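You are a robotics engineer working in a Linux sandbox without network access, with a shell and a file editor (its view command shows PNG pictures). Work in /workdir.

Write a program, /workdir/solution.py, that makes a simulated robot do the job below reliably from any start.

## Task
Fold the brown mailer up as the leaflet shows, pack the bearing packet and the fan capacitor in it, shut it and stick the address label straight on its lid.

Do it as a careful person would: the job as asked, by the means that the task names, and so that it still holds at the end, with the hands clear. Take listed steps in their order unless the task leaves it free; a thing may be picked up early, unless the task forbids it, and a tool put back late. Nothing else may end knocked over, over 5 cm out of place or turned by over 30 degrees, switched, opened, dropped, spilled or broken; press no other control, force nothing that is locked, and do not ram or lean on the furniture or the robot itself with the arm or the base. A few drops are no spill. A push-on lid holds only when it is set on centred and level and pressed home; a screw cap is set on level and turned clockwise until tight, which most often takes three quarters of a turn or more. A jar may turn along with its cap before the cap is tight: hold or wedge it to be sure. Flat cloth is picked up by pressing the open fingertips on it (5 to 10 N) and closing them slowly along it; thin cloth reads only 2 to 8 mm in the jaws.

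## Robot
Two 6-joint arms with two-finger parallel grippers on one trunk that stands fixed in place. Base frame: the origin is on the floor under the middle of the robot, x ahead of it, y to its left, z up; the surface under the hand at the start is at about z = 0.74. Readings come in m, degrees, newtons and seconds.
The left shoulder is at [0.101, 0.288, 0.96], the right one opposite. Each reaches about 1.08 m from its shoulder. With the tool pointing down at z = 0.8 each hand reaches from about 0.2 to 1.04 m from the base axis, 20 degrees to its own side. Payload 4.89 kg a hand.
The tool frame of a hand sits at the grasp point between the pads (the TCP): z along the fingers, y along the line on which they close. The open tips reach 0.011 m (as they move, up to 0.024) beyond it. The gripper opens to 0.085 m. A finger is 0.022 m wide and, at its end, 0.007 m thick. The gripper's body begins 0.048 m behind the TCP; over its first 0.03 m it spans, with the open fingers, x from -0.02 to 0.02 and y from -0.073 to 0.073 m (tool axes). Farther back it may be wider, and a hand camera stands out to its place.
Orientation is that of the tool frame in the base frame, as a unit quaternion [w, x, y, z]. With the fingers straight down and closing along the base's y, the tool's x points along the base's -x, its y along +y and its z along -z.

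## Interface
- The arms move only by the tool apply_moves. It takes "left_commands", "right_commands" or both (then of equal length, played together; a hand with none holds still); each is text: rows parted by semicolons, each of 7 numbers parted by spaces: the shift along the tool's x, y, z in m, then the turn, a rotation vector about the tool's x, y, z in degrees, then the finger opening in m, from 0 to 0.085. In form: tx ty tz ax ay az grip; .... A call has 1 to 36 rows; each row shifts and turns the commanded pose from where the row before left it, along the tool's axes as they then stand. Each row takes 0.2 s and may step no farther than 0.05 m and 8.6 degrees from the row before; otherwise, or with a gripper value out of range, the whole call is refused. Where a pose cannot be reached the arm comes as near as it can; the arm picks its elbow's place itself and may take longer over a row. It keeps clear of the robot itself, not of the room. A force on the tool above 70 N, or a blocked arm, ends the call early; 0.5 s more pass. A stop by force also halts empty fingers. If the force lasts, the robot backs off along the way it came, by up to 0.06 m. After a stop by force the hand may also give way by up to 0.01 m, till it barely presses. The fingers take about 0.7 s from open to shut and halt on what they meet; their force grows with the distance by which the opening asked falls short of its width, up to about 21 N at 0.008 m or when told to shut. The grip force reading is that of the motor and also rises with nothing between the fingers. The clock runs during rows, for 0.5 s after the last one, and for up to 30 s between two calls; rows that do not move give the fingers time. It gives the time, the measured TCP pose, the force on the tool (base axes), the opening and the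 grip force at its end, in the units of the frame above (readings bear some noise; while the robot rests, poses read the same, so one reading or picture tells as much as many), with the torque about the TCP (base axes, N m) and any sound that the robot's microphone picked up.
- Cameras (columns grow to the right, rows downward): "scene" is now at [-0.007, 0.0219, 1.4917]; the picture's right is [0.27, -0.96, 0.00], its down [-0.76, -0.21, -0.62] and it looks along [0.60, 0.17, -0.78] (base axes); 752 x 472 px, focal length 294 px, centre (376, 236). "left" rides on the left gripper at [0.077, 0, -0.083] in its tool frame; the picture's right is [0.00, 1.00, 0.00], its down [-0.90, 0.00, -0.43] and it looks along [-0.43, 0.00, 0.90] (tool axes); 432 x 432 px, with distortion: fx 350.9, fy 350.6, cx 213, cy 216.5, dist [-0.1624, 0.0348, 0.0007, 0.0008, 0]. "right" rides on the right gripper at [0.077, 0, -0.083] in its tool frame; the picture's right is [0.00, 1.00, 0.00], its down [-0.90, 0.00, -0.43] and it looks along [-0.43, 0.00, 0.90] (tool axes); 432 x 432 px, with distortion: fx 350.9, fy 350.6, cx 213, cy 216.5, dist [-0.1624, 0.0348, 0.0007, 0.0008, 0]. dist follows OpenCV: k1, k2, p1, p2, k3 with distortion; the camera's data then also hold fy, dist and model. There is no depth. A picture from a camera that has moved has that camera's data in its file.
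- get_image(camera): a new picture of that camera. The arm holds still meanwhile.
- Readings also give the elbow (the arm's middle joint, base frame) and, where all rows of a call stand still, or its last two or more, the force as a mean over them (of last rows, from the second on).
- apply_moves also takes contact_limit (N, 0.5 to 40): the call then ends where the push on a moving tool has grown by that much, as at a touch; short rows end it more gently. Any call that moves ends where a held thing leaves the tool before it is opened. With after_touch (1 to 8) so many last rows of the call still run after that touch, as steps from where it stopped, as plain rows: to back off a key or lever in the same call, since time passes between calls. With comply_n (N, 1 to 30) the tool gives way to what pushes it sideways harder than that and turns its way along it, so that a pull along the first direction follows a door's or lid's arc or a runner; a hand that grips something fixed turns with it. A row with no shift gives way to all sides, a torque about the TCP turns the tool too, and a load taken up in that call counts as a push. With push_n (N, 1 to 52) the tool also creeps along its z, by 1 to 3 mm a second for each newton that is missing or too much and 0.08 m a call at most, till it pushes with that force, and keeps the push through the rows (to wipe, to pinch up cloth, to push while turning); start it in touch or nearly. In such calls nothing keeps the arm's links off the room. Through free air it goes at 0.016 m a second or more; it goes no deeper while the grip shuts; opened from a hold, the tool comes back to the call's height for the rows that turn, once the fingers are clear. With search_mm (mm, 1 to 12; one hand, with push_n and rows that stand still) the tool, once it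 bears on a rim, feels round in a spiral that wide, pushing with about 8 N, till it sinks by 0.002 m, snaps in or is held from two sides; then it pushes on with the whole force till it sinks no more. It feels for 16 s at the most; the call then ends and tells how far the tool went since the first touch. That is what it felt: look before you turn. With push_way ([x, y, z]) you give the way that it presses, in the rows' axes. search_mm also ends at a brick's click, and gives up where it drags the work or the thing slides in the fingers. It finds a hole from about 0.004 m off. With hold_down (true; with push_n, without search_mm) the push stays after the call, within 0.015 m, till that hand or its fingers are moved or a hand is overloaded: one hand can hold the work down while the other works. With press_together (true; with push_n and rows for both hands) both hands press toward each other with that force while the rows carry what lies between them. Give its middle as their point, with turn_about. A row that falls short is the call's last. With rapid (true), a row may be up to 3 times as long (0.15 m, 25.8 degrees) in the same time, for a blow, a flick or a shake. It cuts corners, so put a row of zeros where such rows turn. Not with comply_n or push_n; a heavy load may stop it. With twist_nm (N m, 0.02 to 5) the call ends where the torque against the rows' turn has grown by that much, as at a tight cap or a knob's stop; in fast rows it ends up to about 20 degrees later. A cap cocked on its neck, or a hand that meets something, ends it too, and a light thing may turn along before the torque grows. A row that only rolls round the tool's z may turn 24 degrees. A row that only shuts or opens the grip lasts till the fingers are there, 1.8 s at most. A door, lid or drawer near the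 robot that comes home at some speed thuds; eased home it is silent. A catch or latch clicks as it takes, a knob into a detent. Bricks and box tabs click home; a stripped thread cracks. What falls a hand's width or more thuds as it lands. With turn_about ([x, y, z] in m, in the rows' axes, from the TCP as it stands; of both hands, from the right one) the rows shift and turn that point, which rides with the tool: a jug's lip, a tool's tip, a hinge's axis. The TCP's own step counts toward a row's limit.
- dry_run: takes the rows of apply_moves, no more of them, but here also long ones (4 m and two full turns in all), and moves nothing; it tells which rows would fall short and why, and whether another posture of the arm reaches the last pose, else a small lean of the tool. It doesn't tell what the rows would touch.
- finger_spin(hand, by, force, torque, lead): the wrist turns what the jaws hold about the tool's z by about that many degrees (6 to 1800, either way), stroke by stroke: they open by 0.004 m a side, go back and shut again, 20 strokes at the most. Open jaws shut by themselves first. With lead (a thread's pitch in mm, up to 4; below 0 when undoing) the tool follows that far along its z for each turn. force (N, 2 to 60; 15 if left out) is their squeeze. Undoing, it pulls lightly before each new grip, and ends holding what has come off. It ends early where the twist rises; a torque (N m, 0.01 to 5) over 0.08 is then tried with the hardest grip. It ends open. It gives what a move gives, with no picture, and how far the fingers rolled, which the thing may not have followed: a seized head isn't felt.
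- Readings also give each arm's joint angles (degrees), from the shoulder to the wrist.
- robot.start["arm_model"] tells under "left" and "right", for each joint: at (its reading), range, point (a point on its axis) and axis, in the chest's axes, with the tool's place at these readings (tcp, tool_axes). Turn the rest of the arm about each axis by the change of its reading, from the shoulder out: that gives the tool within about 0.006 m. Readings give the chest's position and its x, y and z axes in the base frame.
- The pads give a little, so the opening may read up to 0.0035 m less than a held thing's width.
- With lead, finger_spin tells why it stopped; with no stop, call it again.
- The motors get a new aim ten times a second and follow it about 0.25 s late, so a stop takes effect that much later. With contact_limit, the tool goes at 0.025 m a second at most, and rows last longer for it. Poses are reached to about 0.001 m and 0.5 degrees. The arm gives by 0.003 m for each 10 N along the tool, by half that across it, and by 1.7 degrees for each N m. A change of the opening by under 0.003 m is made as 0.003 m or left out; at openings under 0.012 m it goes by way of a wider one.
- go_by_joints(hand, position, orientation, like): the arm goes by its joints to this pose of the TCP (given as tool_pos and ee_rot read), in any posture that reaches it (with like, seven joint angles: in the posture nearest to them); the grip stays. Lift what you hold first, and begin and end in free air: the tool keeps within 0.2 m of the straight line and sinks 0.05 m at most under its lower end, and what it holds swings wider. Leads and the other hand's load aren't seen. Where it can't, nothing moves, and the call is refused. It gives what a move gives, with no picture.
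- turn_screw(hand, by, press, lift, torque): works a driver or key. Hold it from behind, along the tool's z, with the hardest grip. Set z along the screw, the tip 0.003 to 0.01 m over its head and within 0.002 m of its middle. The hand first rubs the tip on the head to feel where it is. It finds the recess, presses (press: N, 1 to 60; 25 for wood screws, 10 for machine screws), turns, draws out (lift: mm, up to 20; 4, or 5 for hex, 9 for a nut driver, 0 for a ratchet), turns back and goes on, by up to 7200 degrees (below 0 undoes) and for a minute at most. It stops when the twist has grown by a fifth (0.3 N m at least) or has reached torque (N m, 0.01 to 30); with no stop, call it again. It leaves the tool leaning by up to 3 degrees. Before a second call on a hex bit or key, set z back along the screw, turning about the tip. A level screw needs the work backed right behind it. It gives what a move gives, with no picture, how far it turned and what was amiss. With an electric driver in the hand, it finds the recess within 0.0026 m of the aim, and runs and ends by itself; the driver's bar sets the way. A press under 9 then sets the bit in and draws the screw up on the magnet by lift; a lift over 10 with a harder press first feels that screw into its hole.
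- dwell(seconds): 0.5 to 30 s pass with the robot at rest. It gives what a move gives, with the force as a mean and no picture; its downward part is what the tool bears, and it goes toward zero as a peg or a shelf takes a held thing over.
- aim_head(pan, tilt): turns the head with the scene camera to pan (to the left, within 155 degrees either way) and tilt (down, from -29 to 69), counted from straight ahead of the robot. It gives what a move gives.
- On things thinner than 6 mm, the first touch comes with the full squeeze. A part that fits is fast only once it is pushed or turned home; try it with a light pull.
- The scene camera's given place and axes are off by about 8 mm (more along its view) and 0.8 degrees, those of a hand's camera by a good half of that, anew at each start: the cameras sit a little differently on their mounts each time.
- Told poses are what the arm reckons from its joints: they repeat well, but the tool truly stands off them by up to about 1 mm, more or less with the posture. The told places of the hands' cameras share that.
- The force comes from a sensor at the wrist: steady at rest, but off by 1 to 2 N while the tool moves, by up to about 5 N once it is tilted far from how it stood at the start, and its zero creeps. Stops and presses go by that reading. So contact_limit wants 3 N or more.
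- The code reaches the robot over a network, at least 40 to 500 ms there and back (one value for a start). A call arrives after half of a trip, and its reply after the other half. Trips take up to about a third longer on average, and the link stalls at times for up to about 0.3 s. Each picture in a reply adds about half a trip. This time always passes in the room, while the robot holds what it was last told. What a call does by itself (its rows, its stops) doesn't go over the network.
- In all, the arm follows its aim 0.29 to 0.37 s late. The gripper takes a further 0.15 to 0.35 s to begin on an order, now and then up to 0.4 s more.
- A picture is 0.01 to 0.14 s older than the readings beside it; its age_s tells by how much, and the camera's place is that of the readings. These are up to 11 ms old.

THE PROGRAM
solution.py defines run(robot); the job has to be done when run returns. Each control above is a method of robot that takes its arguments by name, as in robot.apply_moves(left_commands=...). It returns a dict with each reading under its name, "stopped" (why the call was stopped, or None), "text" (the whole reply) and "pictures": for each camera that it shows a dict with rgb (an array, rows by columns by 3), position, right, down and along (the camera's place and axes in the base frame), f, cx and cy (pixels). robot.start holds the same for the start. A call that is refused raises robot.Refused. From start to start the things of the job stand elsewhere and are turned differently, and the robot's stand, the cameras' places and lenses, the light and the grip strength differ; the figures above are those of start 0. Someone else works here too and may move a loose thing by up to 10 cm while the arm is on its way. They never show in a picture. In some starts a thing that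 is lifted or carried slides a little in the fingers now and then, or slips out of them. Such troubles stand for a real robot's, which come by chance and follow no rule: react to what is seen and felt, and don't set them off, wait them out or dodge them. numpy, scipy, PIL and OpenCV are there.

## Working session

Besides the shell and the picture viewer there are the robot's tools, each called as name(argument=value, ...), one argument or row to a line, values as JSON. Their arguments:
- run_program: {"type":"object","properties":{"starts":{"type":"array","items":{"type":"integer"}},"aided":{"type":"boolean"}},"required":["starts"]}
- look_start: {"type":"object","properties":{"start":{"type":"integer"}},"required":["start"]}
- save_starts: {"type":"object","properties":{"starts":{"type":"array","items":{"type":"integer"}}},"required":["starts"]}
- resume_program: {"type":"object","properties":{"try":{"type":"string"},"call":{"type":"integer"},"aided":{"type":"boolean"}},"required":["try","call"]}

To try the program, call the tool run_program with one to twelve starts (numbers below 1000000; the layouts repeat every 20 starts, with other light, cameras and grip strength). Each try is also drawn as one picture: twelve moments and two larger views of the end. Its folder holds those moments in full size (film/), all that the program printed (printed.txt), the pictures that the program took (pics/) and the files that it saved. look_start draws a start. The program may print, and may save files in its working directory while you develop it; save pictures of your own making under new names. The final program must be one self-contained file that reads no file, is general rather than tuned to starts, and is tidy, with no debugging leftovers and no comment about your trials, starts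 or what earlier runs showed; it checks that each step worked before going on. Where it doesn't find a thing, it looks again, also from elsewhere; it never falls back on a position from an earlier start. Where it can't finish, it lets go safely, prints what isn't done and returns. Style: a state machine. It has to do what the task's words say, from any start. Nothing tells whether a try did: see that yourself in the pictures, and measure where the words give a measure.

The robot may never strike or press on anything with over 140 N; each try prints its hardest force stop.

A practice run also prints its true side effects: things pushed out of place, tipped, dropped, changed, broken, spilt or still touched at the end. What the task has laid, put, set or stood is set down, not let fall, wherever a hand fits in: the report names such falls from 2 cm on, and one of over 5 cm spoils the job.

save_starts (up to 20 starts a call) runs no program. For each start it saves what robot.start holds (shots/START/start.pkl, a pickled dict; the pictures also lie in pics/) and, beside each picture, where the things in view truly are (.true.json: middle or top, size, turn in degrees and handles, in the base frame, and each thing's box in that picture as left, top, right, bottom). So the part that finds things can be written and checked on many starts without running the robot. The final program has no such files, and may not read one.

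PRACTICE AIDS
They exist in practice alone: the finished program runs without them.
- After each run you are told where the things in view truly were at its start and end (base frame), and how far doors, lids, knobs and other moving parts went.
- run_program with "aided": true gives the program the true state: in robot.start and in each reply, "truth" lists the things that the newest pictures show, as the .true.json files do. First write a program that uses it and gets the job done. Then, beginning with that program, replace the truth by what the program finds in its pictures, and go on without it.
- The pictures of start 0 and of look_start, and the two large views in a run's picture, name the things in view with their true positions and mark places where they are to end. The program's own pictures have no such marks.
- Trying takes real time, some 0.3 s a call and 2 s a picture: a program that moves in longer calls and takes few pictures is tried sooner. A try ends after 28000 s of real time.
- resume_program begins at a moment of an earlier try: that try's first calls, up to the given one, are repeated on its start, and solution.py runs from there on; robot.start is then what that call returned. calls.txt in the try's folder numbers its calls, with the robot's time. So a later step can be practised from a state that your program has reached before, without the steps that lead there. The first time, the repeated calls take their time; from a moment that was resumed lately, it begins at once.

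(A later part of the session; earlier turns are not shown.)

```bash
cd /workdir; sed -n 305,610p dev/src/e_job.py
```

```text
    def slide(self, cage, states):
        """Sets the fingertips into two corners of the blank and leads it through these states."""
        arms = self.arms
        axes = lean(yaw=0 if abs(cage.easy) < 90 else 180)

        def fingers(state, side, height, gap=0.0, rows=1):
            corner = cage.corners[side]
            return tip(Frame.of(state), corner + gap * np.sign(corner) + height * UP, axes, rows=rows)

        self.go_over({side: fingers(self.mailer, side, 50, 4) for side in SIDES}, slack=6)
        self.confirm_mailer()
        arms.travel({side: [fingers(self.mailer, side, 8, 4, 3)] for side in SIDES})
        for side in SIDES:
            over_table = self.table.local(arms.point(side))[0] > 0
            if not (over_table and arms.touch(side, fingers(self.mailer, side, -4, 4), 3)):
                arms.move({side: [fingers(self.mailer, side, 0, 4, 3)]})
        way, stops, stop = [dict(self.mailer), *states], 0, ""
        while way and stops < 25:
            heights = {side: arms.point(side)[2] - fingers(way[0], side, 0).point[2] for side in SIDES}
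            if max(heights.values()) > CARD - 1:
                break
            # A fingertip has to bear on the table, or it rides up on the card. One that snags is eased for a step.
            press = {side: -0.4 if HAND[side] in stop else 1.0 for side in SIDES}
            try:
                arms.move({side: [fingers(way[0], side, max(heights[side], -1) - press[side], rows=2)] for side in SIDES},
                          step=10)
                self.mailer.update(way.pop(0))
                stop = ""
            except Trouble as trouble:
                stops, stop = stops + 1, str(trouble)
        arms.rise(SIDES, 60)

    def park(self, name, site, strokes):
        side = self.nearest_hand(site.goods[name])
        place = plan_parking(site, name, strokes, self.shoulders[side])
        self.look_closely(side, name)
        self.pick(side, name)
        self.put_on_table(side, name, Frame.of(self.table.state(*place)))

    def nearest_hand(self, state):
        return LEFT if state["y"] > 0 else RIGHT

    # ------------------------------------------------------------ states: folding the tray

    def hold(self, side, u, v, axes, force=30, start=110):
        """Pins the card to the table with a fingertip."""
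        touch = vec(u, v, CARD - 1 + tip_radius(axes, UP))
        self.arms.travel({side: [tip(self.frame, vec(u, v, start), axes), tip(self.frame, touch + 12 * UP, axes)]})
        self.arms.travel({side: [tip(self.frame, touch, axes, rows=4)]})
        self.arms.bear_down(side, force)

    def fold_back_wall(self):
        """Tips the blank over the edge to get a finger under the lid, then overbends the back wall."""
        arms, frame, edge = self.arms, self.frame, -self.depth
        tipping, pressing = lean(-12, 0, 90), lean(10, 10, -110)

        def seesaw(angle):
            normal = vec(-sin(angle), 0, cos(angle))
            place = vec(edge - 80 * cos(angle), -40, -80 * sin(angle))
            return tip(frame, place + normal * (CARD + tip_radius(tipping, normal)), tipping)

        def behind(angle, out):
            """A point `out` from the bottom along the back wall and the sagging lid, and the normal there."""
            sag = angle + max(out - WALL, 0) / 12
            place = vec(HALF_DEPTH, 0, CARD / 2) + min(out, WALL) * vec(cos(angle), 0, sin(angle))
            return place + max(out - WALL, 0) * vec(cos(sag), 0, sin(sag)), vec(sin(sag), 0, -cos(sag))

        def under_wing(angle):
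            place, normal = behind(angle, 135)
            gap = np.interp(angle, (20, 40, 60, 80), (22, 18, 14, 11))
            return tip(frame, place + 108 * ACROSS + gap * normal, lean(0, 65, 90 - angle))

        def on_back(angle, out, v, axes):
            place, normal = behind(angle, out)
            return tip(frame, place + v * ACROSS + normal * (CARD / 2 + tip_radius(axes, normal)), axes)

        scooping = lean(0, 65, 70)
        self.go_over({RIGHT: tip(frame, vec(edge - 80, -40, 60), tipping), LEFT: tip(frame, vec(185, 200, 120), scooping)})
        arms.travel({RIGHT: [seesaw(-8)], LEFT: [tip(frame, vec(185, 180, 30), scooping)]})
        arms.travel({RIGHT: [seesaw(angle) for angle in range(-6, 21, 2)]})
        arms.travel({LEFT: [tip(frame, vec(185, 108, 30), scooping)]}, step=20)
        arms.travel({RIGHT: [*map(seesaw, range(18, -9, -2)), tip(frame, vec(edge - 80, -40, 100), tipping)]})
        self.hold(RIGHT, 10, -60, lean(-20, -20, 30))
        arms.travel({LEFT: [under_wing(angle) for angle in (*range(20, 91, 5), *range(85, 34, -5))]})
        arms.rise([RIGHT], 90)
        self.hold(RIGHT, -5, -150, lean(0, -30, 90))
        rising = [under_wing(angle) for angle in range(40, 126, 5)]
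        sliding = [on_back(125, 125, 70, lean(5, 48, -65)), on_back(125, 100, 35, lean(10, 25, -100)),
                   on_back(125, 70, 10, pressing), on_back(125, 48, 0, pressing)]
        bending = [on_back(angle, 48, 0, pressing) for angle in range(130, 161, 5)]
        arms.travel({LEFT: rising})
        arms.move({LEFT: sliding}, step=15)
        arms.move({LEFT: bending}, step=3)
        arms.wait(8)
        arms.move({LEFT: (rising[5:] + sliding + bending)[::-1]}, step=15)
        arms.travel({LEFT: [Pose(arms.point(LEFT) + frame.axes @ (0, 100, 50))]})
        arms.rise([RIGHT], 150)
        return self.check_fold({"back": 88, ("wing", LEFT): 8, **{("back ear", side): -16 for side in SIDES}})

    def fold_front_wall(self):
        """Lifts the front wall from below, where it juts over the edge, and overbends it."""
        arms, frame = self.arms, self.frame
        lifting, holding, v = lean(-13), lean(-10, 25), -40

        def on_wall(angle, gap=0.0):
            out, deep = (60.4, np.interp(angle, (0, 30, 90), (21, 17, 13.4))) if angle <= 105 else (47, 0)
            place = vec(-HALF_DEPTH - out * cos(angle) - CARD / 2 * sin(angle) - gap, v,
                        CARD / 2 + out * sin(angle) - CARD / 2 * cos(angle))
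            return tip(frame, place, lifting, at=(-PAD_HALF_WIDTH, 0, -deep))

        self.go_over({LEFT: tip(frame, vec(-20, 90, 170), holding), RIGHT: tip(frame, vec(-146, v - 40, 170), lifting)})
        arms.travel({RIGHT: [tip(frame, vec(-146, v, 60), lifting), tip(frame, vec(-140, v, -19), lifting)]})
        self.hold(LEFT, 15, 60, holding, 35)
        arms.travel({RIGHT: [on_wall(0, 2), on_wall(0, -0.5)]}, step=4)
        arms.move({RIGHT: [on_wall(angle) for angle in (5, 10, 20, 40)]}, step=4)
        arms.move({RIGHT: [on_wall(angle) for angle in range(45, 136, 5)]}, step=8)
        arms.move({RIGHT: [on_wall(155)]}, step=2)
        arms.wait(8)
        arms.move({RIGHT: [*map(on_wall, range(155, 69, -5)), tip(frame, vec(-100, v, 100), lifting)]})
        arms.rise([LEFT], 100)
        return self.check_fold({"front": 88, **{("front ear", side): -18 for side in SIDES}})

    def fold_ears(self):
        """Sweeps the two ears of one side inward, well past their place."""
        arms, frame = self.arms, self.frame
        side = min(EARS, key=lambda ear: self.angle(ear) > 65)[1]
        holding, waiting = lean_out(-side, -12, 12), lean_out(side, 0, 20)
        self.go_over({side: tip(frame, vec(-40, side * 210, 170), waiting),
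                      -side: tip(frame, vec(-15, -side * 40, 170), holding)})
        self.hold(-side, 8, -side * 15, holding, start=130)
        for end, wall in ((-1, "front"), (1, "back")):
            self.sweep_ear(side, end, self.angle(wall))
        arms.rise([-side], 130)
        return self.check_fold({("front ear", side): 83, ("back ear", side): 83})

    def sweep_ear(self, side, end, wall):
        arms, frame = self.arms, self.frame
        upward, inward, outward = vec(end * cos(wall), 0, sin(wall)), vec(-end * sin(wall), 0, cos(wall)), side * ACROSS

        def hand(angle):
            if end < 0:
                return lean_out(side, 0, 20)
            leans = ((10, -12, -20), (45, 45, 30), (30, 0, -30))
            return lean_out(side, *(np.interp(angle, (0, 90, 160), values) for values in leans))

        def on_ear(angle, gap=0.0, height=None):
            height = height or np.interp(angle, (0, 90, 145), (22, 28, 13))
            normal = outward * sin(angle) - inward * cos(angle)
            place = vec(end * HALF_DEPTH, side * EAR_HINGE, CARD / 2) + height * upward
            place += 40 * (outward * cos(angle) + inward * sin(angle))
            return tip(frame, place + normal * (CARD / 2 + gap + tip_radius(hand(angle), normal)), hand(angle))

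        approach = [(115, 215, 110), (112, 190, 25)] if end > 0 else [(-105, 130, 110)]
        arms.travel({side: [tip(frame, vec(u, side * v, z), hand(0)) for u, v, z in approach] + [on_ear(-22, 9)]})
        arms.travel({side: [on_ear(angle) for angle in range(-20, 91, 10)]})
        arms.move({side: [on_ear(angle) for angle in (100, 110, 120, 130, 140, 145)]})
        arms.wait(4)
        arms.move({side: [on_ear(angle, height=13) for angle in range(145, 79, -10)] + [on_ear(70, 5, 13)]})
        arms.travel({side: [Pose(arms.point(side) + frame.axes @ (0, side * 70, 100))]})

    def fold_side_wall(self):
        """Raises a side flap, rolls it over the ears and presses its tabs into the bottom."""
        arms, frame = self.arms, self.frame
        side = RIGHT if LEFT in self.locked else LEFT
        lifting = lean_out(side, 0, 35)
        reaching = lifting @ rotation(10 * ACROSS)
        spot_u, spot_v, holding = (6, 40, (-8, 12, -90)) if self.locked else (2, 30, (-10, 12, -40))
        holding = lean_out(-side, *holding)

        def under_flap(angle, u=-52.0):
            outward, normal = vec(0, side * cos(angle), sin(angle)), vec(0, side * sin(angle), -cos(angle))
            hinge = vec(u, side * HALF_WIDTH, CARD / 2)
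            if angle <= 55:
                at = (0, -side * 2 * PAD, -np.interp(angle, (0, 55), (26, 22)))
                return tip(frame, hinge + 130 * outward + CARD / 2 * normal, reaching if angle < 30 else lifting, at=at)
            return tip(frame, hinge + 110 * outward + (CARD / 2 + np.interp(angle, (55, 90), (13, 7))) * normal, lifting)

        def rolling(angle, grip=60.0):
            """The inner finger on the inner wall, which stands at this angle from flat."""
            axes = lean_out(side, 0, np.interp(angle, (90, 180, 220), (35, 15, 0)))
            top = np.clip((angle - 90) / 2, 0, 90)
            normal = vec(0, side * sin(angle), -cos(angle))
            place = vec(0, side * (HALF_WIDTH - 6.7 * sin(top) + 45 * cos(angle)), 64.6 + 6.7 * cos(top) + 45 * sin(angle))
            place += normal * (CARD / 2 + PAD / 2 * abs(normal @ axes[:, 1]))
            return tip(frame, place, axes, grip, at=(0, -side * (grip + PAD) / 2, 0))

        def astride(grip, z, tilt=0, rows=4):
            """The outer finger's pad on the outer wall."""
            return tip(frame, vec(0, side * 100.2, z), lean_out(side, 0, tilt), grip, (0, side * grip / 2, 0), rows)

        self.go_over({side: tip(frame, vec(-52, side * 250, 140), reaching),
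                      -side: tip(frame, vec(-15, -side * 70, 170), holding)})
        self.hold(-side, spot_u, -side * spot_v, holding, start=130)
        arms.travel({side: [tip(frame, vec(-56, side * 252, -20), reaching), under_flap(0)]}, step=20)
        arms.move({side: [*map(under_flap, range(5, 86, 5)), under_flap(85, 0)]}, step=20)
        arms.move({side: [rolling(80, grip) for grip in (12, 24, 36, 48, 60, 60, 60)]})
        arms.move({side: [rolling(angle) for angle in range(85, 181, 5)]})
        arms.move({side: [astride(60, 50, 14, 2), astride(55, 48, 12)]})
        free = arms.force(side)[2]
        for way in (((50, 43, 8), (44, 38, 4)), ((36, 33), (28, 30)), ((24, 29), (24, 22), (27, 16))):
            arms.move({side: [astride(*pose) for pose in way]})
            if abs(arms.force(side)[2] - free) > 30:
                raise Trouble("the side wall jams")
        for squeeze in (7, 4, 0):
            if not self.has_clicked(side):
                arms.move({side: [astride(*pose) for pose in ((20, 16), (14, 17), (10, 18), (squeeze, 19), (12, 18), (22, 18))]})
        arms.move({side: [Pose(grip=30.0, rows=4)]})
        arms.rise([side], 75)
        if not self.has_clicked(side):
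            arms.travel({side: [tip(frame, vec(0, side * 92, BOX_TOP + 12), lean(), rows=6)]})
            arms.touch(side, tip(frame, vec(0, side * 92, BOX_TOP - 10), lean()), 12)
            self.has_clicked(side)
        arms.rise(SIDES, 130)
        return self.check_fold({("outer", side): 90, ("top", side): 83, ("inner", side): 97})

    def has_clicked(self, side):
        """Tells whether both tabs of a side wall have been heard to click home."""
        if side not in self.locked and self.arms.heard.count("click") >= 2:
            self.locked.add(side)
            self.arms.heard = ""
        return side in self.locked

    # ------------------------------------------------------------ states: packing

    def move_box(self):
        """Carries the open box by its side walls: first back from the edge, and once packed to its station."""
        arms = self.arms
        if len(self.packed) < len(GOODS):
            goal = self.table.state(BOX_DEPTH, self.table.place_of(self.mailer)[1])
        else:
            goal = plan_station(self.site, self.label, self.nearest_hand(self.label))

        def on_wall(state, side, z, grip, rows=1):
            return tip(Frame.of(state), vec(-5, side * 95.3, z), lean(), grip, rows=rows)

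        self.go_over({side: on_wall(self.mailer, side, 90, 34) for side in SIDES}, slack=6)
        self.confirm_mailer()
        self.descend({side: on_wall(self.mailer, side, 36, 34) for side in SIDES})
        arms.move({side: [on_wall(self.mailer, side, 36, 9, 5)._replace(grip=0.0)] for side in SIDES})
        if not all(6 < arms.width(side) < 13 for side in SIDES):
            raise Trouble("the side walls are not in the fingers")
        way = np.linspace(self.table.place_of(self.mailer), self.table.place_of(goal), 10)
        states = [(self.table.state(*place), 39) for place in way] + [(goal, 36)]
        arms.move({side: [on_wall(state, side, z, 9, 2)._replace(grip=0.0) for state, z in states] for side in SIDES})
        arms.move({side: [Pose(grip=34.0, rows=4)] for side in SIDES})
        self.mailer.update(goal)
        self.stationed = len(self.packed) == len(GOODS)
        arms.rise(SIDES, 80)
        return "inspect"

    def pack(self):
        """Looks what lies in the box already, and puts the next good in."""
        if self.visits["pack"] > 1:
            self.look_into_box()
        if len(self.packed) == len(GOODS):
            return "inspect"
        name = next(name for name in GOODS if name not in self.packed)
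        self.stand_aside()
        self.find_good(name)
        side = self.nearest_hand(self.goods[name])
        self.look_closely(side, name)
        self.pick(side, name)
        try:
            self.stow(side, name)
        except Trouble:
            if self.holds(side, name):
                self.put_on_table(side, name, self.grip_frame(side, name))
            raise
        return "pack"

    def look_into_box(self):
        self.stand_aside([RIGHT])
        self.go_over({LEFT: gaze(self.frame, 10 * UP, 330, 0, 5)})
        views = self.look("left")
        self.packed = set()
        for name, good in GOODS.items():
            middle = {**self.frame.state(), "z": CARD}
            state = search(good.shape, views, middle, grid(76, 76, 4), np.arange(0, good.period, 10), 4)
            state = fit(good.shape, views, state, PLACE_SPREAD)
            inside = np.all(np.abs(self.frame.place_of(state)[:2]) < (HALF_DEPTH - 8, HALF_WIDTH - 16))
            if inside and agreement(good.shape, views, state, 2.5) > 0.35:
                self.packed.add(name)
                self.goods[name] = state

    def look_closely(self, side, name):
        """Brings a good's place on the table up to date with a hand's camera."""
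        shape, state = GOODS[name].shape, self.goods[name]
        tilt = np.interp(self.stretch(state), (640, 900), (5, 45))
        self.go_over({side: gaze(Frame(state["x"], state["y"]), 10 * UP, 300, 0, tilt)})
        views = self.look(HAND[side])
        state = search(shape, views, state, grid(40, 40, 4), np.arange(0, GOODS[name].period, 10), 4)
        state = fit(shape, views, state, PLACE_SPREAD)
        if agreement(shape, views, state, 2.5) < 0.4:
            raise Trouble(f"the {name} is not where it was")
        self.goods[name] = state

    def grip_frame(self, side, name):
        """Axes under a good whose v lies along its length, turned as suits the hand."""
        state = self.goods[name]
        return Frame(state["x"], state["y"], wrap(state["yaw"] + 90 + side * 20, GOODS[name].period) - side * 20)

    @staticmethod
    def gripping(name, frame, place, spare=None, rows=1):
        """The pose of a hand round a good that stands at a place, opened by `spare` more than its length."""
        good = GOODS[name]
        pose = tip(frame, place + GRIP_HEIGHT * UP, lean(good.lean), good.length, rows=rows)
```

```bash
cd /workdir; cat dev/src/c_arms.py; cat dev/hook.py
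```

```text
# ---------------------------------------------------------------- the arms

Pose = namedtuple("Pose", "point axes grip rows", defaults=(None, None, None, 1))
DOWN = np.diag([-1.0, 1.0, -1.0])
OPEN = 85.0
PAD_HALF_WIDTH, PAD = 11.0, 6.5
CAMERA, CAMERA_TILT = vec(77, 0, -83), 25.5
EASY_YAW = 35.0


def lean(along=0.0, across=0.0, yaw=0.0):
    """A hand that points down, turned by yaw, with its wrist tipped toward +u and +v."""
    return rotation((-across, along, 0)) @ rotation(UP * yaw) @ DOWN


def lean_out(side, along=0.0, outward=0.0, yaw=0.0):
    """The same for the left side, and its mirror image for the right."""
    return lean(along, side * outward, side * yaw)


def lean_of(side, axes):
    """The three angles of `lean`, with the yaw counted the way the wrist can turn."""
    up = -axes[:, 2]
    tilt = up[:2] * np.degrees(np.arccos(np.clip(up[2], -1, 1))) / (np.linalg.norm(up[:2]) + 1e-12)
    twist = rotation((tilt[1], -tilt[0], 0)) @ axes @ DOWN
    yaw = np.degrees(np.arctan2(twist[1, 0], twist[0, 0]))
    return vec(*tilt, wrap(yaw + side * EASY_YAW) - side * EASY_YAW)


def finger_length(grip):
    """How far the fingertips stand beyond the tool's point."""
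    return np.sqrt(57.5 ** 2 - (grip / 2 - 5.5) ** 2) - 33


def tip_radius(axes, normal):
    """How far the shut fingertips reach out along a normal."""
    return PAD_HALF_WIDTH * abs(normal @ axes[:, 0]) + PAD * abs(normal @ axes[:, 1])


def tip(frame, place, axes, grip=0.0, at=(0, 0, 0), rows=1):
    """The pose that brings the point between the fingertips, plus `at` in the tool's axes, to a place."""
    return Pose(frame.point(place - axes @ (UP * finger_length(grip) + at)), frame.axes @ axes, grip, rows)


def gaze(frame, target, distance, yaw, tilt, grip=OPEN):
    """The pose in which the hand's camera looks at a place, toward yaw and tilted off the vertical."""
    turn = rotation(UP * yaw)
    axes = turn @ lean(CAMERA_TILT - tilt)
    camera = target - distance * turn @ vec(sin(tilt), 0, -cos(tilt))
    return Pose(frame.point(camera - axes @ CAMERA), frame.axes @ axes, grip)


class Arms:
    """Turns poses into rows, and keeps the newest readings and the commanded poses."""

    ROWS_A_CALL = 36

    def __init__(self, robot):
        self.robot = robot
        self.reading = robot.start
        self.aim = {side: self.pose(side) for side in SIDES}
        self.heard = ""
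        self.kept_shut = set()

    def pose(self, side):
        w, x, y, z = self.reading[f"{HAND[side]}_ee_rot"]
        return Pose(self.point(side), Rotation.from_quat([x, y, z, w]).as_matrix(), min(self.width(side), OPEN))

    def point(self, side):
        return 1000 * np.array(self.reading[f"{HAND[side]}_tool_pos"])

    def force(self, side):
        return np.array(self.reading[f"{HAND[side]}_contact_force"])

    def width(self, side):
        return 1000 * self.reading[f"{HAND[side]}_grip_width"]

    def call(self, control, **arguments):
        try:
            reply = getattr(self.robot, control)(**arguments)
        except self.robot.Refused as refusal:
            raise Trouble(f"the robot refused a call: {refusal}") from refusal
        self.reading = {**self.reading, **reply}
        self.heard += reply.get("heard") or ""
        return reply

    def wait(self, seconds):
        self.call("dwell", seconds=seconds)

    def resume_from_reading(self, side):
        self.aim[side] = self.pose(side)._replace(grip=self.aim[side].grip)

    def steps(self, side, way, step):
        """Cuts a way into poses that are one row apart. What a pose leaves out stays as it was."""
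        poses, last = [], self.aim[side]
        for pose in way:
            pose = Pose(*(old if new is None else new for old, new in zip(last, pose)))
            if side in self.kept_shut:
                pose = pose._replace(grip=0.0)
            start, end = lean_of(side, last.axes), lean_of(side, pose.axes)
            turn = np.linalg.norm(end[:2] - start[:2]) + abs(end[2] - start[2])
            count = int(np.ceil(max(pose.rows, np.linalg.norm(pose.point - last.point) / step, turn / 8.4)))
            for share in np.arange(1, count + 1) / count:
                poses.append(Pose(last.point + share * (pose.point - last.point),
                                  lean(*(start + share * (end - start))), pose.grip))
            last = pose
        return poses

    def rows(self, side, poses):
        rows = []
        for last, pose in zip([self.aim[side]] + poses, poses):
            values = (*(pose.point - last.point) @ last.axes / 1000,
                      *rotation_vector(last.axes.T @ pose.axes), pose.grip / 1000)
            rows.append(" ".join(f"{value:.5f}" for value in values))
        return ";".join(rows)

    def move(self, ways, step=45.0, **options):
        """Plays each hand's way, going on from its commanded pose: for moves under load.

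        The robot halts when something slides out of the fingers. As card does that in
        the course of folding, the way is then taken up again.
        """
        plans = {side: self.steps(side, way, step) for side, way in ways.items()}
        while any(plans.values()):
            count = min(max(len(plan) for plan in plans.values()), self.ROWS_A_CALL)
            batch = {side: (plan + [(plan or [self.aim[side]])[-1]] * count)[:count] for side, plan in plans.items()}
            commands = {f"{HAND[side]}_commands": self.rows(side, poses) for side, poses in batch.items()}
            stopped = self.call("apply_moves", **commands, **options)["stopped"]
            if stopped:
                row = re.search(r"row (\d+)", stopped)
                count = int(np.clip(int(row.group(1)), 1, count)) if row else count
            for side, poses in batch.items():
                self.aim[side] = poses[count - 1]
                plans[side] = plans[side][count:]
                if stopped:
                    self.resume_from_reading(side)
                    plans[side] = self.steps(side, [poses[count - 1]], step) + plans[side]
            if stopped and "left the tool" not in stopped:
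                raise Trouble(stopped)

    def can_follow(self, side, way):
        """Tells whether a way is in the arm's reach, without moving."""
        self.resume_from_reading(side)
        return "would fall short" not in self.call("dry_run", **{f"{HAND[side]}_commands": self.rows(side, way)})["text"]

    def touch(self, side, pose, force=4.0):
        """Creeps toward a pose. Tells whether something stopped the hand on the way."""
        self.resume_from_reading(side)
        poses = self.steps(side, [pose], 1.0)[:self.ROWS_A_CALL]
        reply = self.call("apply_moves", **{f"{HAND[side]}_commands": self.rows(side, poses)}, contact_limit=force)
        self.aim[side] = poses[-1]
        self.resume_from_reading(side)
        return bool(reply["stopped"])

    def travel(self, ways, step=45.0, slack=6.0):
        """Plays ways that begin and end free of load, and checks that the hands got there."""
        for side in ways:
            self.resume_from_reading(side)
        self.move(ways, step)
        for side in ways:
            if np.linalg.norm(self.point(side) - self.aim[side].point) > slack:
                raise Trouble(f"the {HAND[side]} hand did not reach its place")

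    def rise(self, sides, height):
        """Lifts hands straight up out of a touch."""
        for side in sides:
            self.resume_from_reading(side)
        self.move({side: [Pose(self.point(side) + UP * min(20, height), rows=2), Pose(self.point(side) + UP * height)]
                   for side in sides})

    def bear_down(self, side, force):
        """Presses down from a touch, and keeps pressing while the other hand works."""
        way = [float(part) for part in -UP @ self.aim[side].axes]
        self.move({side: [Pose(rows=5)]}, push_n=force, push_way=way, hold_down=True)


# ================================================================ DEV HOOK
import pickle, sys, os, traceback
_SH={'front wall':'F','back wall':'B','lid':'lid','tuck flap':'tuck','left outer wall':'Lo','left wall top':'Lt','left inner wall':'Li','right outer wall':'Ro','right wall top':'Rt','right inner wall':'Ri','left front ear':'eLF','right front ear':'eRF','left back ear':'eLB','right back ear':'eRB','left lid wing':'wL','right lid wing':'wR'}
_KEY={'F':'front','B':'back','lid':'lid','tuck':'tuck'}
for _s,_n in((1,'L'),(-1,'R')): _KEY.update({_n+'o':('outer',_s),_n+'t':('top',_s),_n+'i':('inner',_s),'e'+_n+'F':('front ear',_s),'e'+_n+'B':('back ear',_s),'w'+_n:('wing',_s)})
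class _D: n=0;job=None;T={};last={};pics=0
def _log(*a):
    with open('log.txt','a') as f: print(*a,file=f)
def _f(v,n=0): return ','.join(f'{x:.{n}f}' for x in v)
def _truth(name):
    t=_D.T.get(name)
    return None if t is None else dict(x=1000*t['centre'][0],y=1000*t['centre'][1],z=1000*t['centre'][2]-740,yaw=t['yaw'],tilt=t.get('tilt',0))
def _tang(): return {_SH[k[13:]]:t['now'] for k,t in _D.T.items() if k[13:] in _SH and 'now' in t}
_call0=Arms.call
def _call(self,control,**a):
    r=_call0(self,control,**a);_D.n+=1
    for t in r.get('truth') or []: _D.T[t['name']]=t
    st=[f for f in traceback.extract_stack()[:-1] if f.name not in('call','move','travel','wait','look','rise','bear_down','go_over','touch','descend','carry','confirm_mailer','<listcomp>','_call')]
    o=f"#{_D.n} [{self.reading['clock']:.0f}] {st[-1].name}:{st[-1].lineno}"
    if control=='dry_run': _log(o,'dry',r['text'][:80]);return r
    if control=='get_image':
        c=a['camera'];p=r['pictures'][c];_D.pics+=1
        pickle.dump((c,p,dict(_D.T),_D.job.mounts[c].copy(),st[-1].name),open(f'p{_D.n:04d}.pkl','wb'));cv2.imwrite(f'p{_D.n:04d}.png',p['rgb'][:,:,::-1])
        _log(o,'pic',c);return r
    fr=Frame.of(_D.job.mailer) if _D.job.mailer else BASE
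    for s in SIDES:
        F=self.force(s)@fr.axes
        if HAND[s]+'_commands' in a or np.linalg.norm(F)>5:
            P=self.pose(s);o+=f" {HAND[s][0]}:{_f(fr.local(P.point+P.axes[:,2]*finger_length(max(P.grip,0))),1)} F={_f(F)}"+(f" w={P.grip:.1f}" if P.grip>0.3 else '')
    if r['stopped']: o+=' STOP '+r['stopped'][:70]
    if r.get('heard'): o+=' HEARD '+r['heard']
    if 'out of reach' in r['text'] or 'short' in r['text']: o+=' SHORT '+' '.join(l for l in r['text'].split('\n') if 'out of reach' in l or 'short' in l)[:160]
    ch=[]
    for k,v in _tang().items():
        if abs(v-_D.last.get(k,0))>1.5: ch.append(f'{k}={v:.0f}');_D.last[k]=v
    for n in('brown mailer','bearing packet','fan capacitor','label feeder','address label'):
        t=_truth(n)
        if t:
            v=vec(t['x'],t['y'],t['z'],t['yaw'],t['tilt'])
            if n not in _D.last or np.abs(v-_D.last[n]).max()>1.5: ch.append(f"{n.split()[-1]}@{_f(v)}");_D.last[n]=v
    _log(o+(' | '+' '.join(ch) if ch else ''))
    with open('texts.txt','a') as f: print(o,'\n',r['text'],file=f)
    return r
Arms.call=_call
_init0=Job.__init__
def _init(self,robot):
    _init0(self,robot);_D.job=self
    for t in robot.start.get('truth') or []: _D.T[t['name']]=t
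Job.__init__=_init

def _err(st):
    t=_truth('brown mailer');A=_tang()
    if t is None or not st: return ''
    return 'err '+_f((st['x']-t['x'],st['y']-t['y'],wrap(st['yaw']-t['yaw']-90)),1)+' '+' '.join(f"{k}={st.get(_KEY[k],0):.0f}/{A[k]:.0f}" for k in _KEY if k in A and abs(st.get(_KEY[k],0)-A[k])>2.5)
_fm0=Job.find_mailer
def _fm(self,views):
    try: _fm0(self,views)
    finally: _log(f'   SEEN agree={agreement(MAILER,views,self.mailer):.2f} depth={self.depth:.1f} y={self.mailer["y"]:.0f} yaw={self.mailer["yaw"]:.1f}',_err(self.mailer) or ' '.join(f"{k}={self.mailer[v]:.0f}" for k,v in _KEY.items() if v in self.mailer))
Job.find_mailer=_fm
def _seen(fn,get):
    f0=getattr(Job,fn)
    def f(self,*a):
        try: return f0(self,*a)
        finally:
            n,st,off=get(self,*a);t=_truth(n)
            if st: _log(f'   SEEN {fn} {n}',_f((st['x'],st['y'],st['yaw']),1),'err '+_f((st['x']-t['x'],st['y']-t['y'],wrap(st['yaw']-t['yaw']-off,90)),1) if t and fn!='pick' else '')
    setattr(Job,fn,f)
_seen('find_label',lambda j:('address label',j.label,90))
_seen('look_closely',lambda j,s,n:(n,j.goods.get(n),0))
_seen('pick',lambda j,s,n:(n,j.goods.get(n),0))
_h0=Job.look_at_held_label
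def _h(self,s,t):
    r=_h0(self,s,t);_log('   SEEN held label',r);return r
Job.look_at_held_label=_h
_k0=Job.find_stuck_label
def _k(self):
    r=_k0(self);t=_truth('address label');m=_truth('brown mailer')
    _log('   SEEN stuck label',_f(self.frame.place_of(r),1),'true '+_f(Frame(m['x'],m['y'],m['yaw']+90).place_of({**t,'yaw':t['yaw']+90}),1) if t else '');return r
Job.find_stuck_label=_k
_RESUME=None
def _wrapstate(name):
    f0=getattr(Job,name)
    def f(self):
        self.visits[name]-=1
        pickle.dump(({k:(v and v.state() if k=='table' else v and v.standing if k=='site' else v) for k,v in vars(self).items() if k!='arms'},{s:tuple(p) for s,p in self.arms.aim.items()},self.arms.reading,_D.n,_D.T),open(f'state_{_D.n:04d}_{name}.pk','wb'))
        self.visits[name]+=1
        _log(f'STATE {name} call {_D.n}')
        try: return f0(self)
        except Trouble as t: _log('TROUBLE',name,t);raise
    setattr(Job,name,f)
for _n in('survey','inspect','bring_to_edge','fold_back_wall','fold_front_wall','fold_ears','fold_side_wall','move_box','pack','fold_wings','shut_lid','peel_label','lay_label','press_label'):
    if hasattr(Job,_n): _wrapstate(_n)
def _site(j,standing):
    if standing is None: return None
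    s=Site.__new__(Site);s.frame,s.goods,s.standing=j.table,{},standing;return s
def run(robot):
    if _RESUME:
        d,aim,rd,_D.n,T=pickle.load(open(_RESUME,'rb'))
        robot.start={**rd,**robot.start}
        j=Job(robot);vars(j).update(d);j.table=d['table'] and Frame.of(d['table']);j.site=_site(j,d.get('site'));j.arms.aim={s:Pose(*p) for s,p in aim.items()};_D.T={**T,**_D.T}
    else: j=Job(robot)
    if 'experiment' in globals():
        for s in SIDES: j.arms.aim[s]=j.arms.pose(s)
        _D.n=globals().get('CALL',_D.n)
        return experiment(j)
    j.run();_log('END',j.state,dict(j.visits),'troubles',dict(j.troubles),'calls',_D.n,'pics',_D.pics)
```

```bash
cd /workdir; cat dev/src/d_plan.py; sed -n 1,190p dev/src/a_geometry.py
```

```text
# ---------------------------------------------------------------- planning on the table

OVERHANG_DEPTH, BOX_DEPTH = 25.0, 85.0
EASY_REACH = 760.0
BALANCE = 55.0
PLAY = 1.5
CORNER = vec(HALF_DEPTH + PAD_HALF_WIDTH + PLAY, EAR_END + PAD + PLAY, 0)

# Two fingertips in opposite inner corners of the blank cage it. `corners` holds the left
# and the right hand's corner, `easy` the blank's yaw at which the hands stand side by side.
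Cage = namedtuple("Cage", "corners easy")
CAGES = [Cage({side: CORNER * (side * along, side * across, 0) for side in SIDES}, easy)
         for along, across, easy in ((-1, 1, -25), (1, 1, 25), (1, -1, 155), (-1, -1, 205))]
PUSH = Cage({side: CORNER * (1, side, 0) for side in SIDES}, 0)


class Site:
    """The table from above, in axes that lie on its front edge, with what stands on it."""

    CELL = 4.0
    LOW, HIGH = vec(-300, -900), vec(800, 900)

    def __init__(self, frame, views, mailer, goods):
        self.frame, self.goods = frame, goods
        u, v = np.meshgrid(*(np.arange(low, high, self.CELL) for low, high in zip(self.LOW, self.HIGH)), indexing="ij")
        points = frame.point(np.stack([u, v, 0 * u], axis=-1))
        free = u < 20
        for view in views:
            covered = view.silhouette(MAILER, mailer)
            near = cv2.dilate(covered, np.ones((5, 5), np.uint8)) > 0
            table = view.colours["ground"].inside | (covered > 0) | near & view.colours["card"].inside
            free |= view.sample(table, view.project(points)) > 0.5
        for state in goods.values():
            free |= np.linalg.norm(points - Frame.of(state).origin, axis=-1) < 60
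        self.standing = cv2.morphologyEx((~free).astype(np.uint8), cv2.MORPH_OPEN, np.ones((5, 5), np.uint8))

    def islands(self):
        """The front ends of the small things that stand by themselves."""
        count, numbers = cv2.connectedComponents(self.standing)
        islands = [self.LOW + self.CELL * np.argwhere(numbers == number) for number in range(1, count)]
        return [self.frame.state(*island[island[:, 0] < island[:, 0].min() + 60].mean(axis=0))
                for island in islands if 50 ** 2 < len(island) * self.CELL ** 2 < 260 ** 2]

    def cells(self, places):
        return ((places[..., :2] - self.LOW) / self.CELL)[..., ::-1]

    def room(self, standing=True, goods=()):
        """A function that tells how far places are from the standing things and the named goods."""
        taken = self.standing * np.uint8(standing)
        for name in goods:
            corners = Frame.of(self.goods[name]).point([(u, v, 0) for u, v in GOODS[name].footprint])
            cv2.fillConvexPoly(taken, np.round(16 * self.cells(self.frame.local(corners))).astype(np.int32), 1, shift=4)
        distance = self.CELL * np.minimum(cv2.distanceTransform(1 - taken, cv2.DIST_L2, 5), 100)
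        return lambda places: View.sample(distance, self.cells(places))


def folding_room(site, goods, across):
    """How much room is to spare for the hands if the blank is folded at these places along the edge."""
    def least(room, *zones):
        zone = np.vstack([grid(length / 2, width, 10) + (length / 2, 0) for length, width in zones])
        return room(zone + np.column_stack([0 * across, across])[:, None]).min(axis=1)

    return np.minimum(least(site.room(), (220, 340), (340, 150)),
                      least(site.room(False, goods), (300, 240), (340, 150)))


def plan_slide(site, mailer, goods, shoulders):
    """The strokes that bring the blank before the edge, lid away from it, past the named goods.

    Each stroke is a cage and a list of the blank's states. None if there is no way.
    """
    step, turn, regrip = 12.0, 6.0, 400.0
    start = site.frame.place_of(Frame.of(mailer).state(BALANCE))
    u = start[0] + step * np.arange(min(0, np.ceil((45 - start[0]) / step)), max(1, (330 - start[0]) / step))
    v = start[1] + step * np.arange(-35, 36)
    yaws = start[2] + np.arange(0, 360, turn)
    middles = np.stack(np.meshgrid(u, v, indexing="ij"), axis=-1).reshape(-1, 1, 2)
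    first = np.linalg.norm(middles[:, 0] - start[:2], axis=1).argmin()

    def placed(points, yaw):
        return middles + ((points - BALANCE * ALONG) @ rotation(UP * yaw).T)[:, :2]

    anything, standing = site.room(True, goods), site.room()
    gaps = np.array([anything(placed(MAILER.points[::3], yaw)).min(axis=1) for yaw in yaws])
    blank_cost = np.where(gaps >= min(10, gaps[0, first] - 1), 1 + (np.maximum(35 - gaps, 0) / 10) ** 2, np.inf)
    costs = np.full((len(CAGES), *gaps.shape), np.inf)
    for (index, cage), (layer, yaw) in itertools.product(enumerate(CAGES), enumerate(yaws)):
        if abs(wrap(yaw - cage.easy)) <= 74:
            fingers = placed(np.array([cage.corners[side] for side in SIDES]), yaw)
            stretch = np.linalg.norm(fingers - [site.frame.local(shoulders[side])[:2] for side in SIDES], axis=-1)
            fits = (anything(fingers) > 20) & (standing(fingers) > 65) & (stretch < 880)
            crowding = (np.maximum(110 - standing(fingers).min(axis=1), 0) / 20) ** 2
            overhang = 20 * np.maximum(6 - fingers[..., 0].min(axis=1), 0)
            costs[index, layer] = np.where(fits.all(axis=1), blank_cost[layer] + crowding + overhang, np.inf)
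    costs = costs.reshape(len(CAGES), len(yaws), len(u), len(v))
    costs[:, :, [0, -1]] = np.where(np.isclose(u[[0, -1], None], start[0]), costs[:, :, [0, -1]], np.inf)

    nodes = np.arange(costs.size).reshape(costs.shape)
    usable = np.flatnonzero(np.isfinite(costs))
    where = np.array(np.unravel_index(usable, costs.shape))
    moves = [((0, *move), np.linalg.norm(move * vec(20, step, step)), 0)
             for move in itertools.product((-1, 0, 1), repeat=3) if any(move)]
    moves += [((change, 0, 0, 0), 0, regrip) for change in range(1, len(CAGES))]
    links = []
    for move, length, extra in moves:
        targets = np.ravel_multi_index(where + np.array(move)[:, None], costs.shape, ("wrap", "wrap", "clip", "clip"))
        keep = np.isfinite(costs.flat[targets])
        links.append((usable[keep], targets[keep], length * costs.flat[targets[keep]] + extra))
    sources, targets, weights = (np.concatenate(column) for column in zip(*links))
    graph = coo_matrix((weights, (sources, targets)), shape=(costs.size, costs.size)).tocsr()
    totals, before, _ = dijkstra(graph, indices=nodes.reshape(len(CAGES), len(yaws), -1)[:, 0, first],
                                 return_predecessors=True, min_only=True)

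    base_y = site.frame.point(np.column_stack([0 * v, v, 0 * v]))[:, 1]
    spare = folding_room(site, goods, v)
    place_cost = np.where((spare > 8) & (np.abs(base_y - 40) < 160),
                          ((base_y - 20) / 4) ** 2 + 20 * np.maximum(30 - spare, 0), np.inf)
    staged = (np.abs(wrap(yaws)) <= turn / 2)[:, None, None] & (np.abs(u - 160) <= 20)[:, None]
    totals = np.where(staged, totals.reshape(costs.shape) + place_cost, np.inf)
    if not np.isfinite(totals.min()):
        return None
    path = [totals.argmin()]
    while before[path[-1]] >= 0:
        path.append(before[path[-1]])
    strokes = []
    for index, group in itertools.groupby(zip(*np.unravel_index(path[::-1], costs.shape)), key=lambda node: node[0]):
        states = [Frame.of(site.frame.state(u[row], v[column], yaws[layer])).state(-BALANCE)
                  for _, layer, row, column in group]
        strokes.append((CAGES[index], states))
    return strokes


def plan_parking(site, name, strokes, shoulder):
    """The nearest place for a good that is clear of the blank's way and of the folding."""
    places = grid(180, 800, 15) + (240, 0)
    way = np.vstack([MAILER.place(state, MAILER.owners, MAILER.points)[::6] for _, states in strokes for state in states])
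    last = site.frame.place_of(strokes[-1][1][-1])
    way = np.vstack([site.frame.local(way)[:, :2], grid(160, 250, 20) + (160, last[1])])
    from_way = np.linalg.norm(places[:, None] - way, axis=-1).min(axis=1)
    from_others = site.room(True, [other for other in site.goods if other != name])(places[None])[0]
    stretch = np.linalg.norm(places - site.frame.local(shoulder)[:2], axis=1)
    cost = np.linalg.norm(places - site.frame.place_of(site.goods[name])[:2], axis=1)
    cost += 10 * np.maximum(95 - from_others, 0) + 10 * np.maximum(90 - from_way, 0)
    cost[(from_way < 55) | (from_others < 55) | (stretch > EASY_REACH - 60) | (stretch < 400)] = np.inf
    if not np.isfinite(cost.min()):
        raise Trouble(f"there is no free place for the {name}")
    return places[cost.argmin()]


def plan_station(site, label, side):
    """The place for the packed box: in easy reach, and clear of the hand that fetches the label."""
    places = grid(90, 300, 10) + (BOX_DEPTH + 90, 0)
    zone = grid(115, 150, 10) + (45, 0)
    spare = site.room()(zone + places[:, None]).min(axis=1)
    approach = site.frame.local(Frame.of(label).point(np.linspace(-200 * ALONG, 0 * ALONG, 20)))[:, :2]
    outside = np.maximum(np.abs(approach - places[:, None]) - (HALF_DEPTH, HALF_WIDTH), 0)
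    from_approach = np.linalg.norm(outside, axis=-1).min(axis=1)
    x, y, _ = site.frame.point(np.column_stack([places, np.zeros(len(places))])).T
    cost = np.hypot(2 * (x - 550), y + side * 90) + 10 * np.maximum(20 - spare, 0) + 10 * np.maximum(70 - from_approach, 0)
    return site.frame.state(*places[cost.argmin()])
"""Folds a flat mailer, packs two goods in it, shuts it and sticks a label on its lid.

Lengths are in mm, angles in degrees and forces in N. A thing's own axes are u, v and z,
with z counted up from the table. On the mailer u runs from the middle of the bottom
toward the lid and v to the left.
"""
import itertools
import re
from collections import Counter, namedtuple
from functools import cached_property

import cv2
import numpy as np
from scipy.sparse import coo_matrix
from scipy.sparse.csgraph import dijkstra
from scipy.spatial.transform import Rotation

LEFT, RIGHT = 1, -1
SIDES = (LEFT, RIGHT)
HAND = {LEFT: "left", RIGHT: "right"}
TABLE = 740.0
ALONG, ACROSS, UP = np.eye(3)


class Trouble(Exception):
    """A step did not go as it should."""


# ---------------------------------------------------------------- geometry

def vec(*values):
    return np.array(values, float)


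def cos(angle):
    return np.cos(np.radians(angle))


def sin(angle):
    return np.sin(np.radians(angle))


def wrap(angle, period=360):
    return (angle + period / 2) % period - period / 2


def rotation(vector):
    """The matrix of a rotation vector."""
    return cv2.Rodrigues(np.radians(np.asarray(vector, float)))[0]


def rotation_vector(matrix):
    return Rotation.from_matrix(matrix).as_rotvec(degrees=True)


class Frame:
    """Upright axes that stand on the table."""

    def __init__(self, x=0.0, y=0.0, yaw=0.0):
        self.origin = vec(x, y, TABLE)
        self.yaw = yaw
        self.axes = rotation(UP * yaw)

    @classmethod
    def of(cls, state):
        return cls(state["x"], state["y"], state["yaw"])

    def point(self, local):
        return self.origin + np.asarray(local, float) @ self.axes.T

    def local(self, point):
        return (point - self.origin) @ self.axes

    def state(self, u=0.0, v=0.0, yaw=0.0):
        """The place in the base frame of a thing that lies at u, v and is turned by yaw in this frame."""
        x, y, _ = self.point((u, v, 0))
        return {"x": x, "y": y, "yaw": wrap(self.yaw + yaw)}

    def place_of(self, state):
        """The inverse of `state`."""
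        return vec(*self.local(Frame.of(state).origin)[:2], wrap(state["yaw"] - self.yaw))


# ---------------------------------------------------------------- the things

Panel = namedtuple("Panel", "outline parent hinge axis", defaults=(None, None, None))


def symmetric(points):
    return points + [(u, -v) for u, v in reversed(points)]


def rectangle(length, width):
    return symmetric([(-length / 2, width / 2), (length / 2, width / 2)])


CARD = 3.0
HALF_DEPTH, HALF_WIDTH = 61.6, 98.2
WALL, LID, TUCK = 63.0, 119.7, 55.7
EAR_HINGE, EAR_END, WING_HINGE = 95.0, 151.0, 87.0
LID_HINGE = vec(63.0, 0, 64.6)
BOX_TOP = 66.0
LABEL_FREE, LABEL_DROOP = 71.0, 37.0


def mailer_panels():
    """The blank's panels as they lie flat; those that come in pairs are named with their side."""
    panels = {
        "bottom": Panel(rectangle(2 * HALF_DEPTH, 2 * HALF_WIDTH)),
        "front": Panel(symmetric([(-122, 96), (-HALF_DEPTH, 96)]), "bottom", -HALF_DEPTH * ALONG, ACROSS),
        "back": Panel(symmetric([(HALF_DEPTH, 96), (124.6, 96)]), "bottom", HALF_DEPTH * ALONG, -ACROSS),
        "lid": Panel(symmetric([(124.6, WING_HINGE), (244.3, WING_HINGE)]), "back", 124.6 * ALONG, -ACROSS),
        "tuck": Panel(symmetric([(244.3, 81), (282, 81), (295, 76), (300, 63)]), "lid", 244.3 * ALONG, -ACROSS),
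    }
    ear = [(63, EAR_HINGE), (63, EAR_END), (105, EAR_END), (118, 127), (120.3, EAR_HINGE)]
    wing = [(128, WING_HINGE), (130.5, 97), (139, 111), (157, 126.5), (179, 139.5), (218, 139.5), (237, WING_HINGE)]
    for side in SIDES:
        for name, parent, outline in (
            ("front ear", "front", [(-u, v) for u, v in ear]),
            ("back ear", "back", ear[:2] + [(u + 1.5, v) for u, v in ear[2:]]),
            ("wing", "lid", wing),
            ("outer", "bottom", [(-HALF_DEPTH, HALF_WIDTH), (-HALF_DEPTH, 161.3),
                                 (HALF_DEPTH, 161.3), (HALF_DEPTH, HALF_WIDTH)]),
            ("top", ("outer", side), [(-58, 161.3), (-58, 168), (58, 168), (58, 161.3)]),
            ("inner", ("top", side), [(-57.5, 168), (-54.4, 227.5), (54.4, 227.5), (57.5, 168)]),
        ):
            panels[name, side] = Panel([(u, side * v) for u, v in outline], parent,
                                       side * outline[0][1] * ACROSS, side * ALONG)
    return panels


class Shape:
    """Convex panels of one colour and thickness, joined by hinges.

    A state of it is a dict of x, y, yaw and, where they are not zero, its height z, its
    pitch and the angles of its hinges. Of each panel, the first `sides` edges are looked for.
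    """

    def __init__(self, colour, thickness, spacing, panels, sides=None):
        self.colour, self.thickness, self.panels = colour, thickness, panels
        self.corners = [np.array([(u, v, z * thickness / 2) for u, v in panel.outline for z in (-1, 1)])
                        for panel in panels.values()]
        owners, points, headings = [], [], []
        for index, panel in enumerate(panels.values()):
            corners = np.array([(u, v, 0.0) for u, v in panel.outline])
            for start, end in zip(corners[:sides], np.roll(corners, -1, axis=0)):
                length = np.linalg.norm(end - start)
                count = max(1, round(length / spacing))
                for share in (np.arange(count) + 0.5) / count:
                    owners.append(index)
                    points.append(start + share * (end - start))
                    headings.append((end - start) / length)
        self.owners, self.points, self.headings = np.array(owners), np.array(points), np.array(headings)

    def places(self, state):
        """The rotations and shifts of all panels."""
        places = {}
        for name, panel in self.panels.items():
            if panel.parent is None:
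                axes = rotation(UP * state["yaw"]) @ rotation(ACROSS * state.get("pitch", 0))
                places[name] = axes, vec(state["x"], state["y"], TABLE + state.get("z", 0) + self.thickness / 2)
            else:
                axes, shift = places[panel.parent]
                fold = rotation(panel.axis * state.get(name, 0))
                places[name] = axes @ fold, shift + axes @ (panel.hinge - fold @ panel.hinge)
        return tuple(np.array(part) for part in zip(*places.values()))

    def place(self, state, owners, points):
        axes, shifts = self.places(state)
        return np.einsum("nij,nj->ni", axes[owners], points) + shifts[owners]


MAILER = Shape("card", CARD, 7, mailer_panels())
LABEL = Shape("white", 0.2, 4, {"label": Panel(rectangle(90, 60))})
STUCK_LABEL = Shape("white on card", 0.2, 4, LABEL.panels)
HELD_LABEL = Shape("white on card", 0.2, 4, {
    "pinch": Panel(rectangle(1, 1)),
    "label": Panel(symmetric([(0, 30), (LABEL_FREE, 30)]), "pinch", np.zeros(3), UP)}, sides=3)
TABLE_EDGE = Shape("table", 0.0, 8, {"top": Panel([(0, -450), (0, 450), (200, 450), (200, -450)])}, sides=1)

# A good is gripped across its length, which lies along its u. Its footprint takes in the
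# capacitor's terminals on either side. `berth` is where it is set down in the box, `shove`
# how far it is then slid away from the tuck flap's way, and `lean` tips the wrist off the lid.
Good = namedtuple("Good", "shape length footprint period berth shove lean")
GOODS = {
    "bearing packet": Good(Shape("red", 18, 4, {"body": Panel(rectangle(52, 52))}),
                           52, rectangle(52, 52), 90, (29, 22), 0, -18),
    "fan capacitor": Good(Shape("black", 19, 4, {"body": Panel(rectangle(55, 32))}),
                          55, rectangle(55, 50), 180, (-26, -22), 15, 0),
}
```

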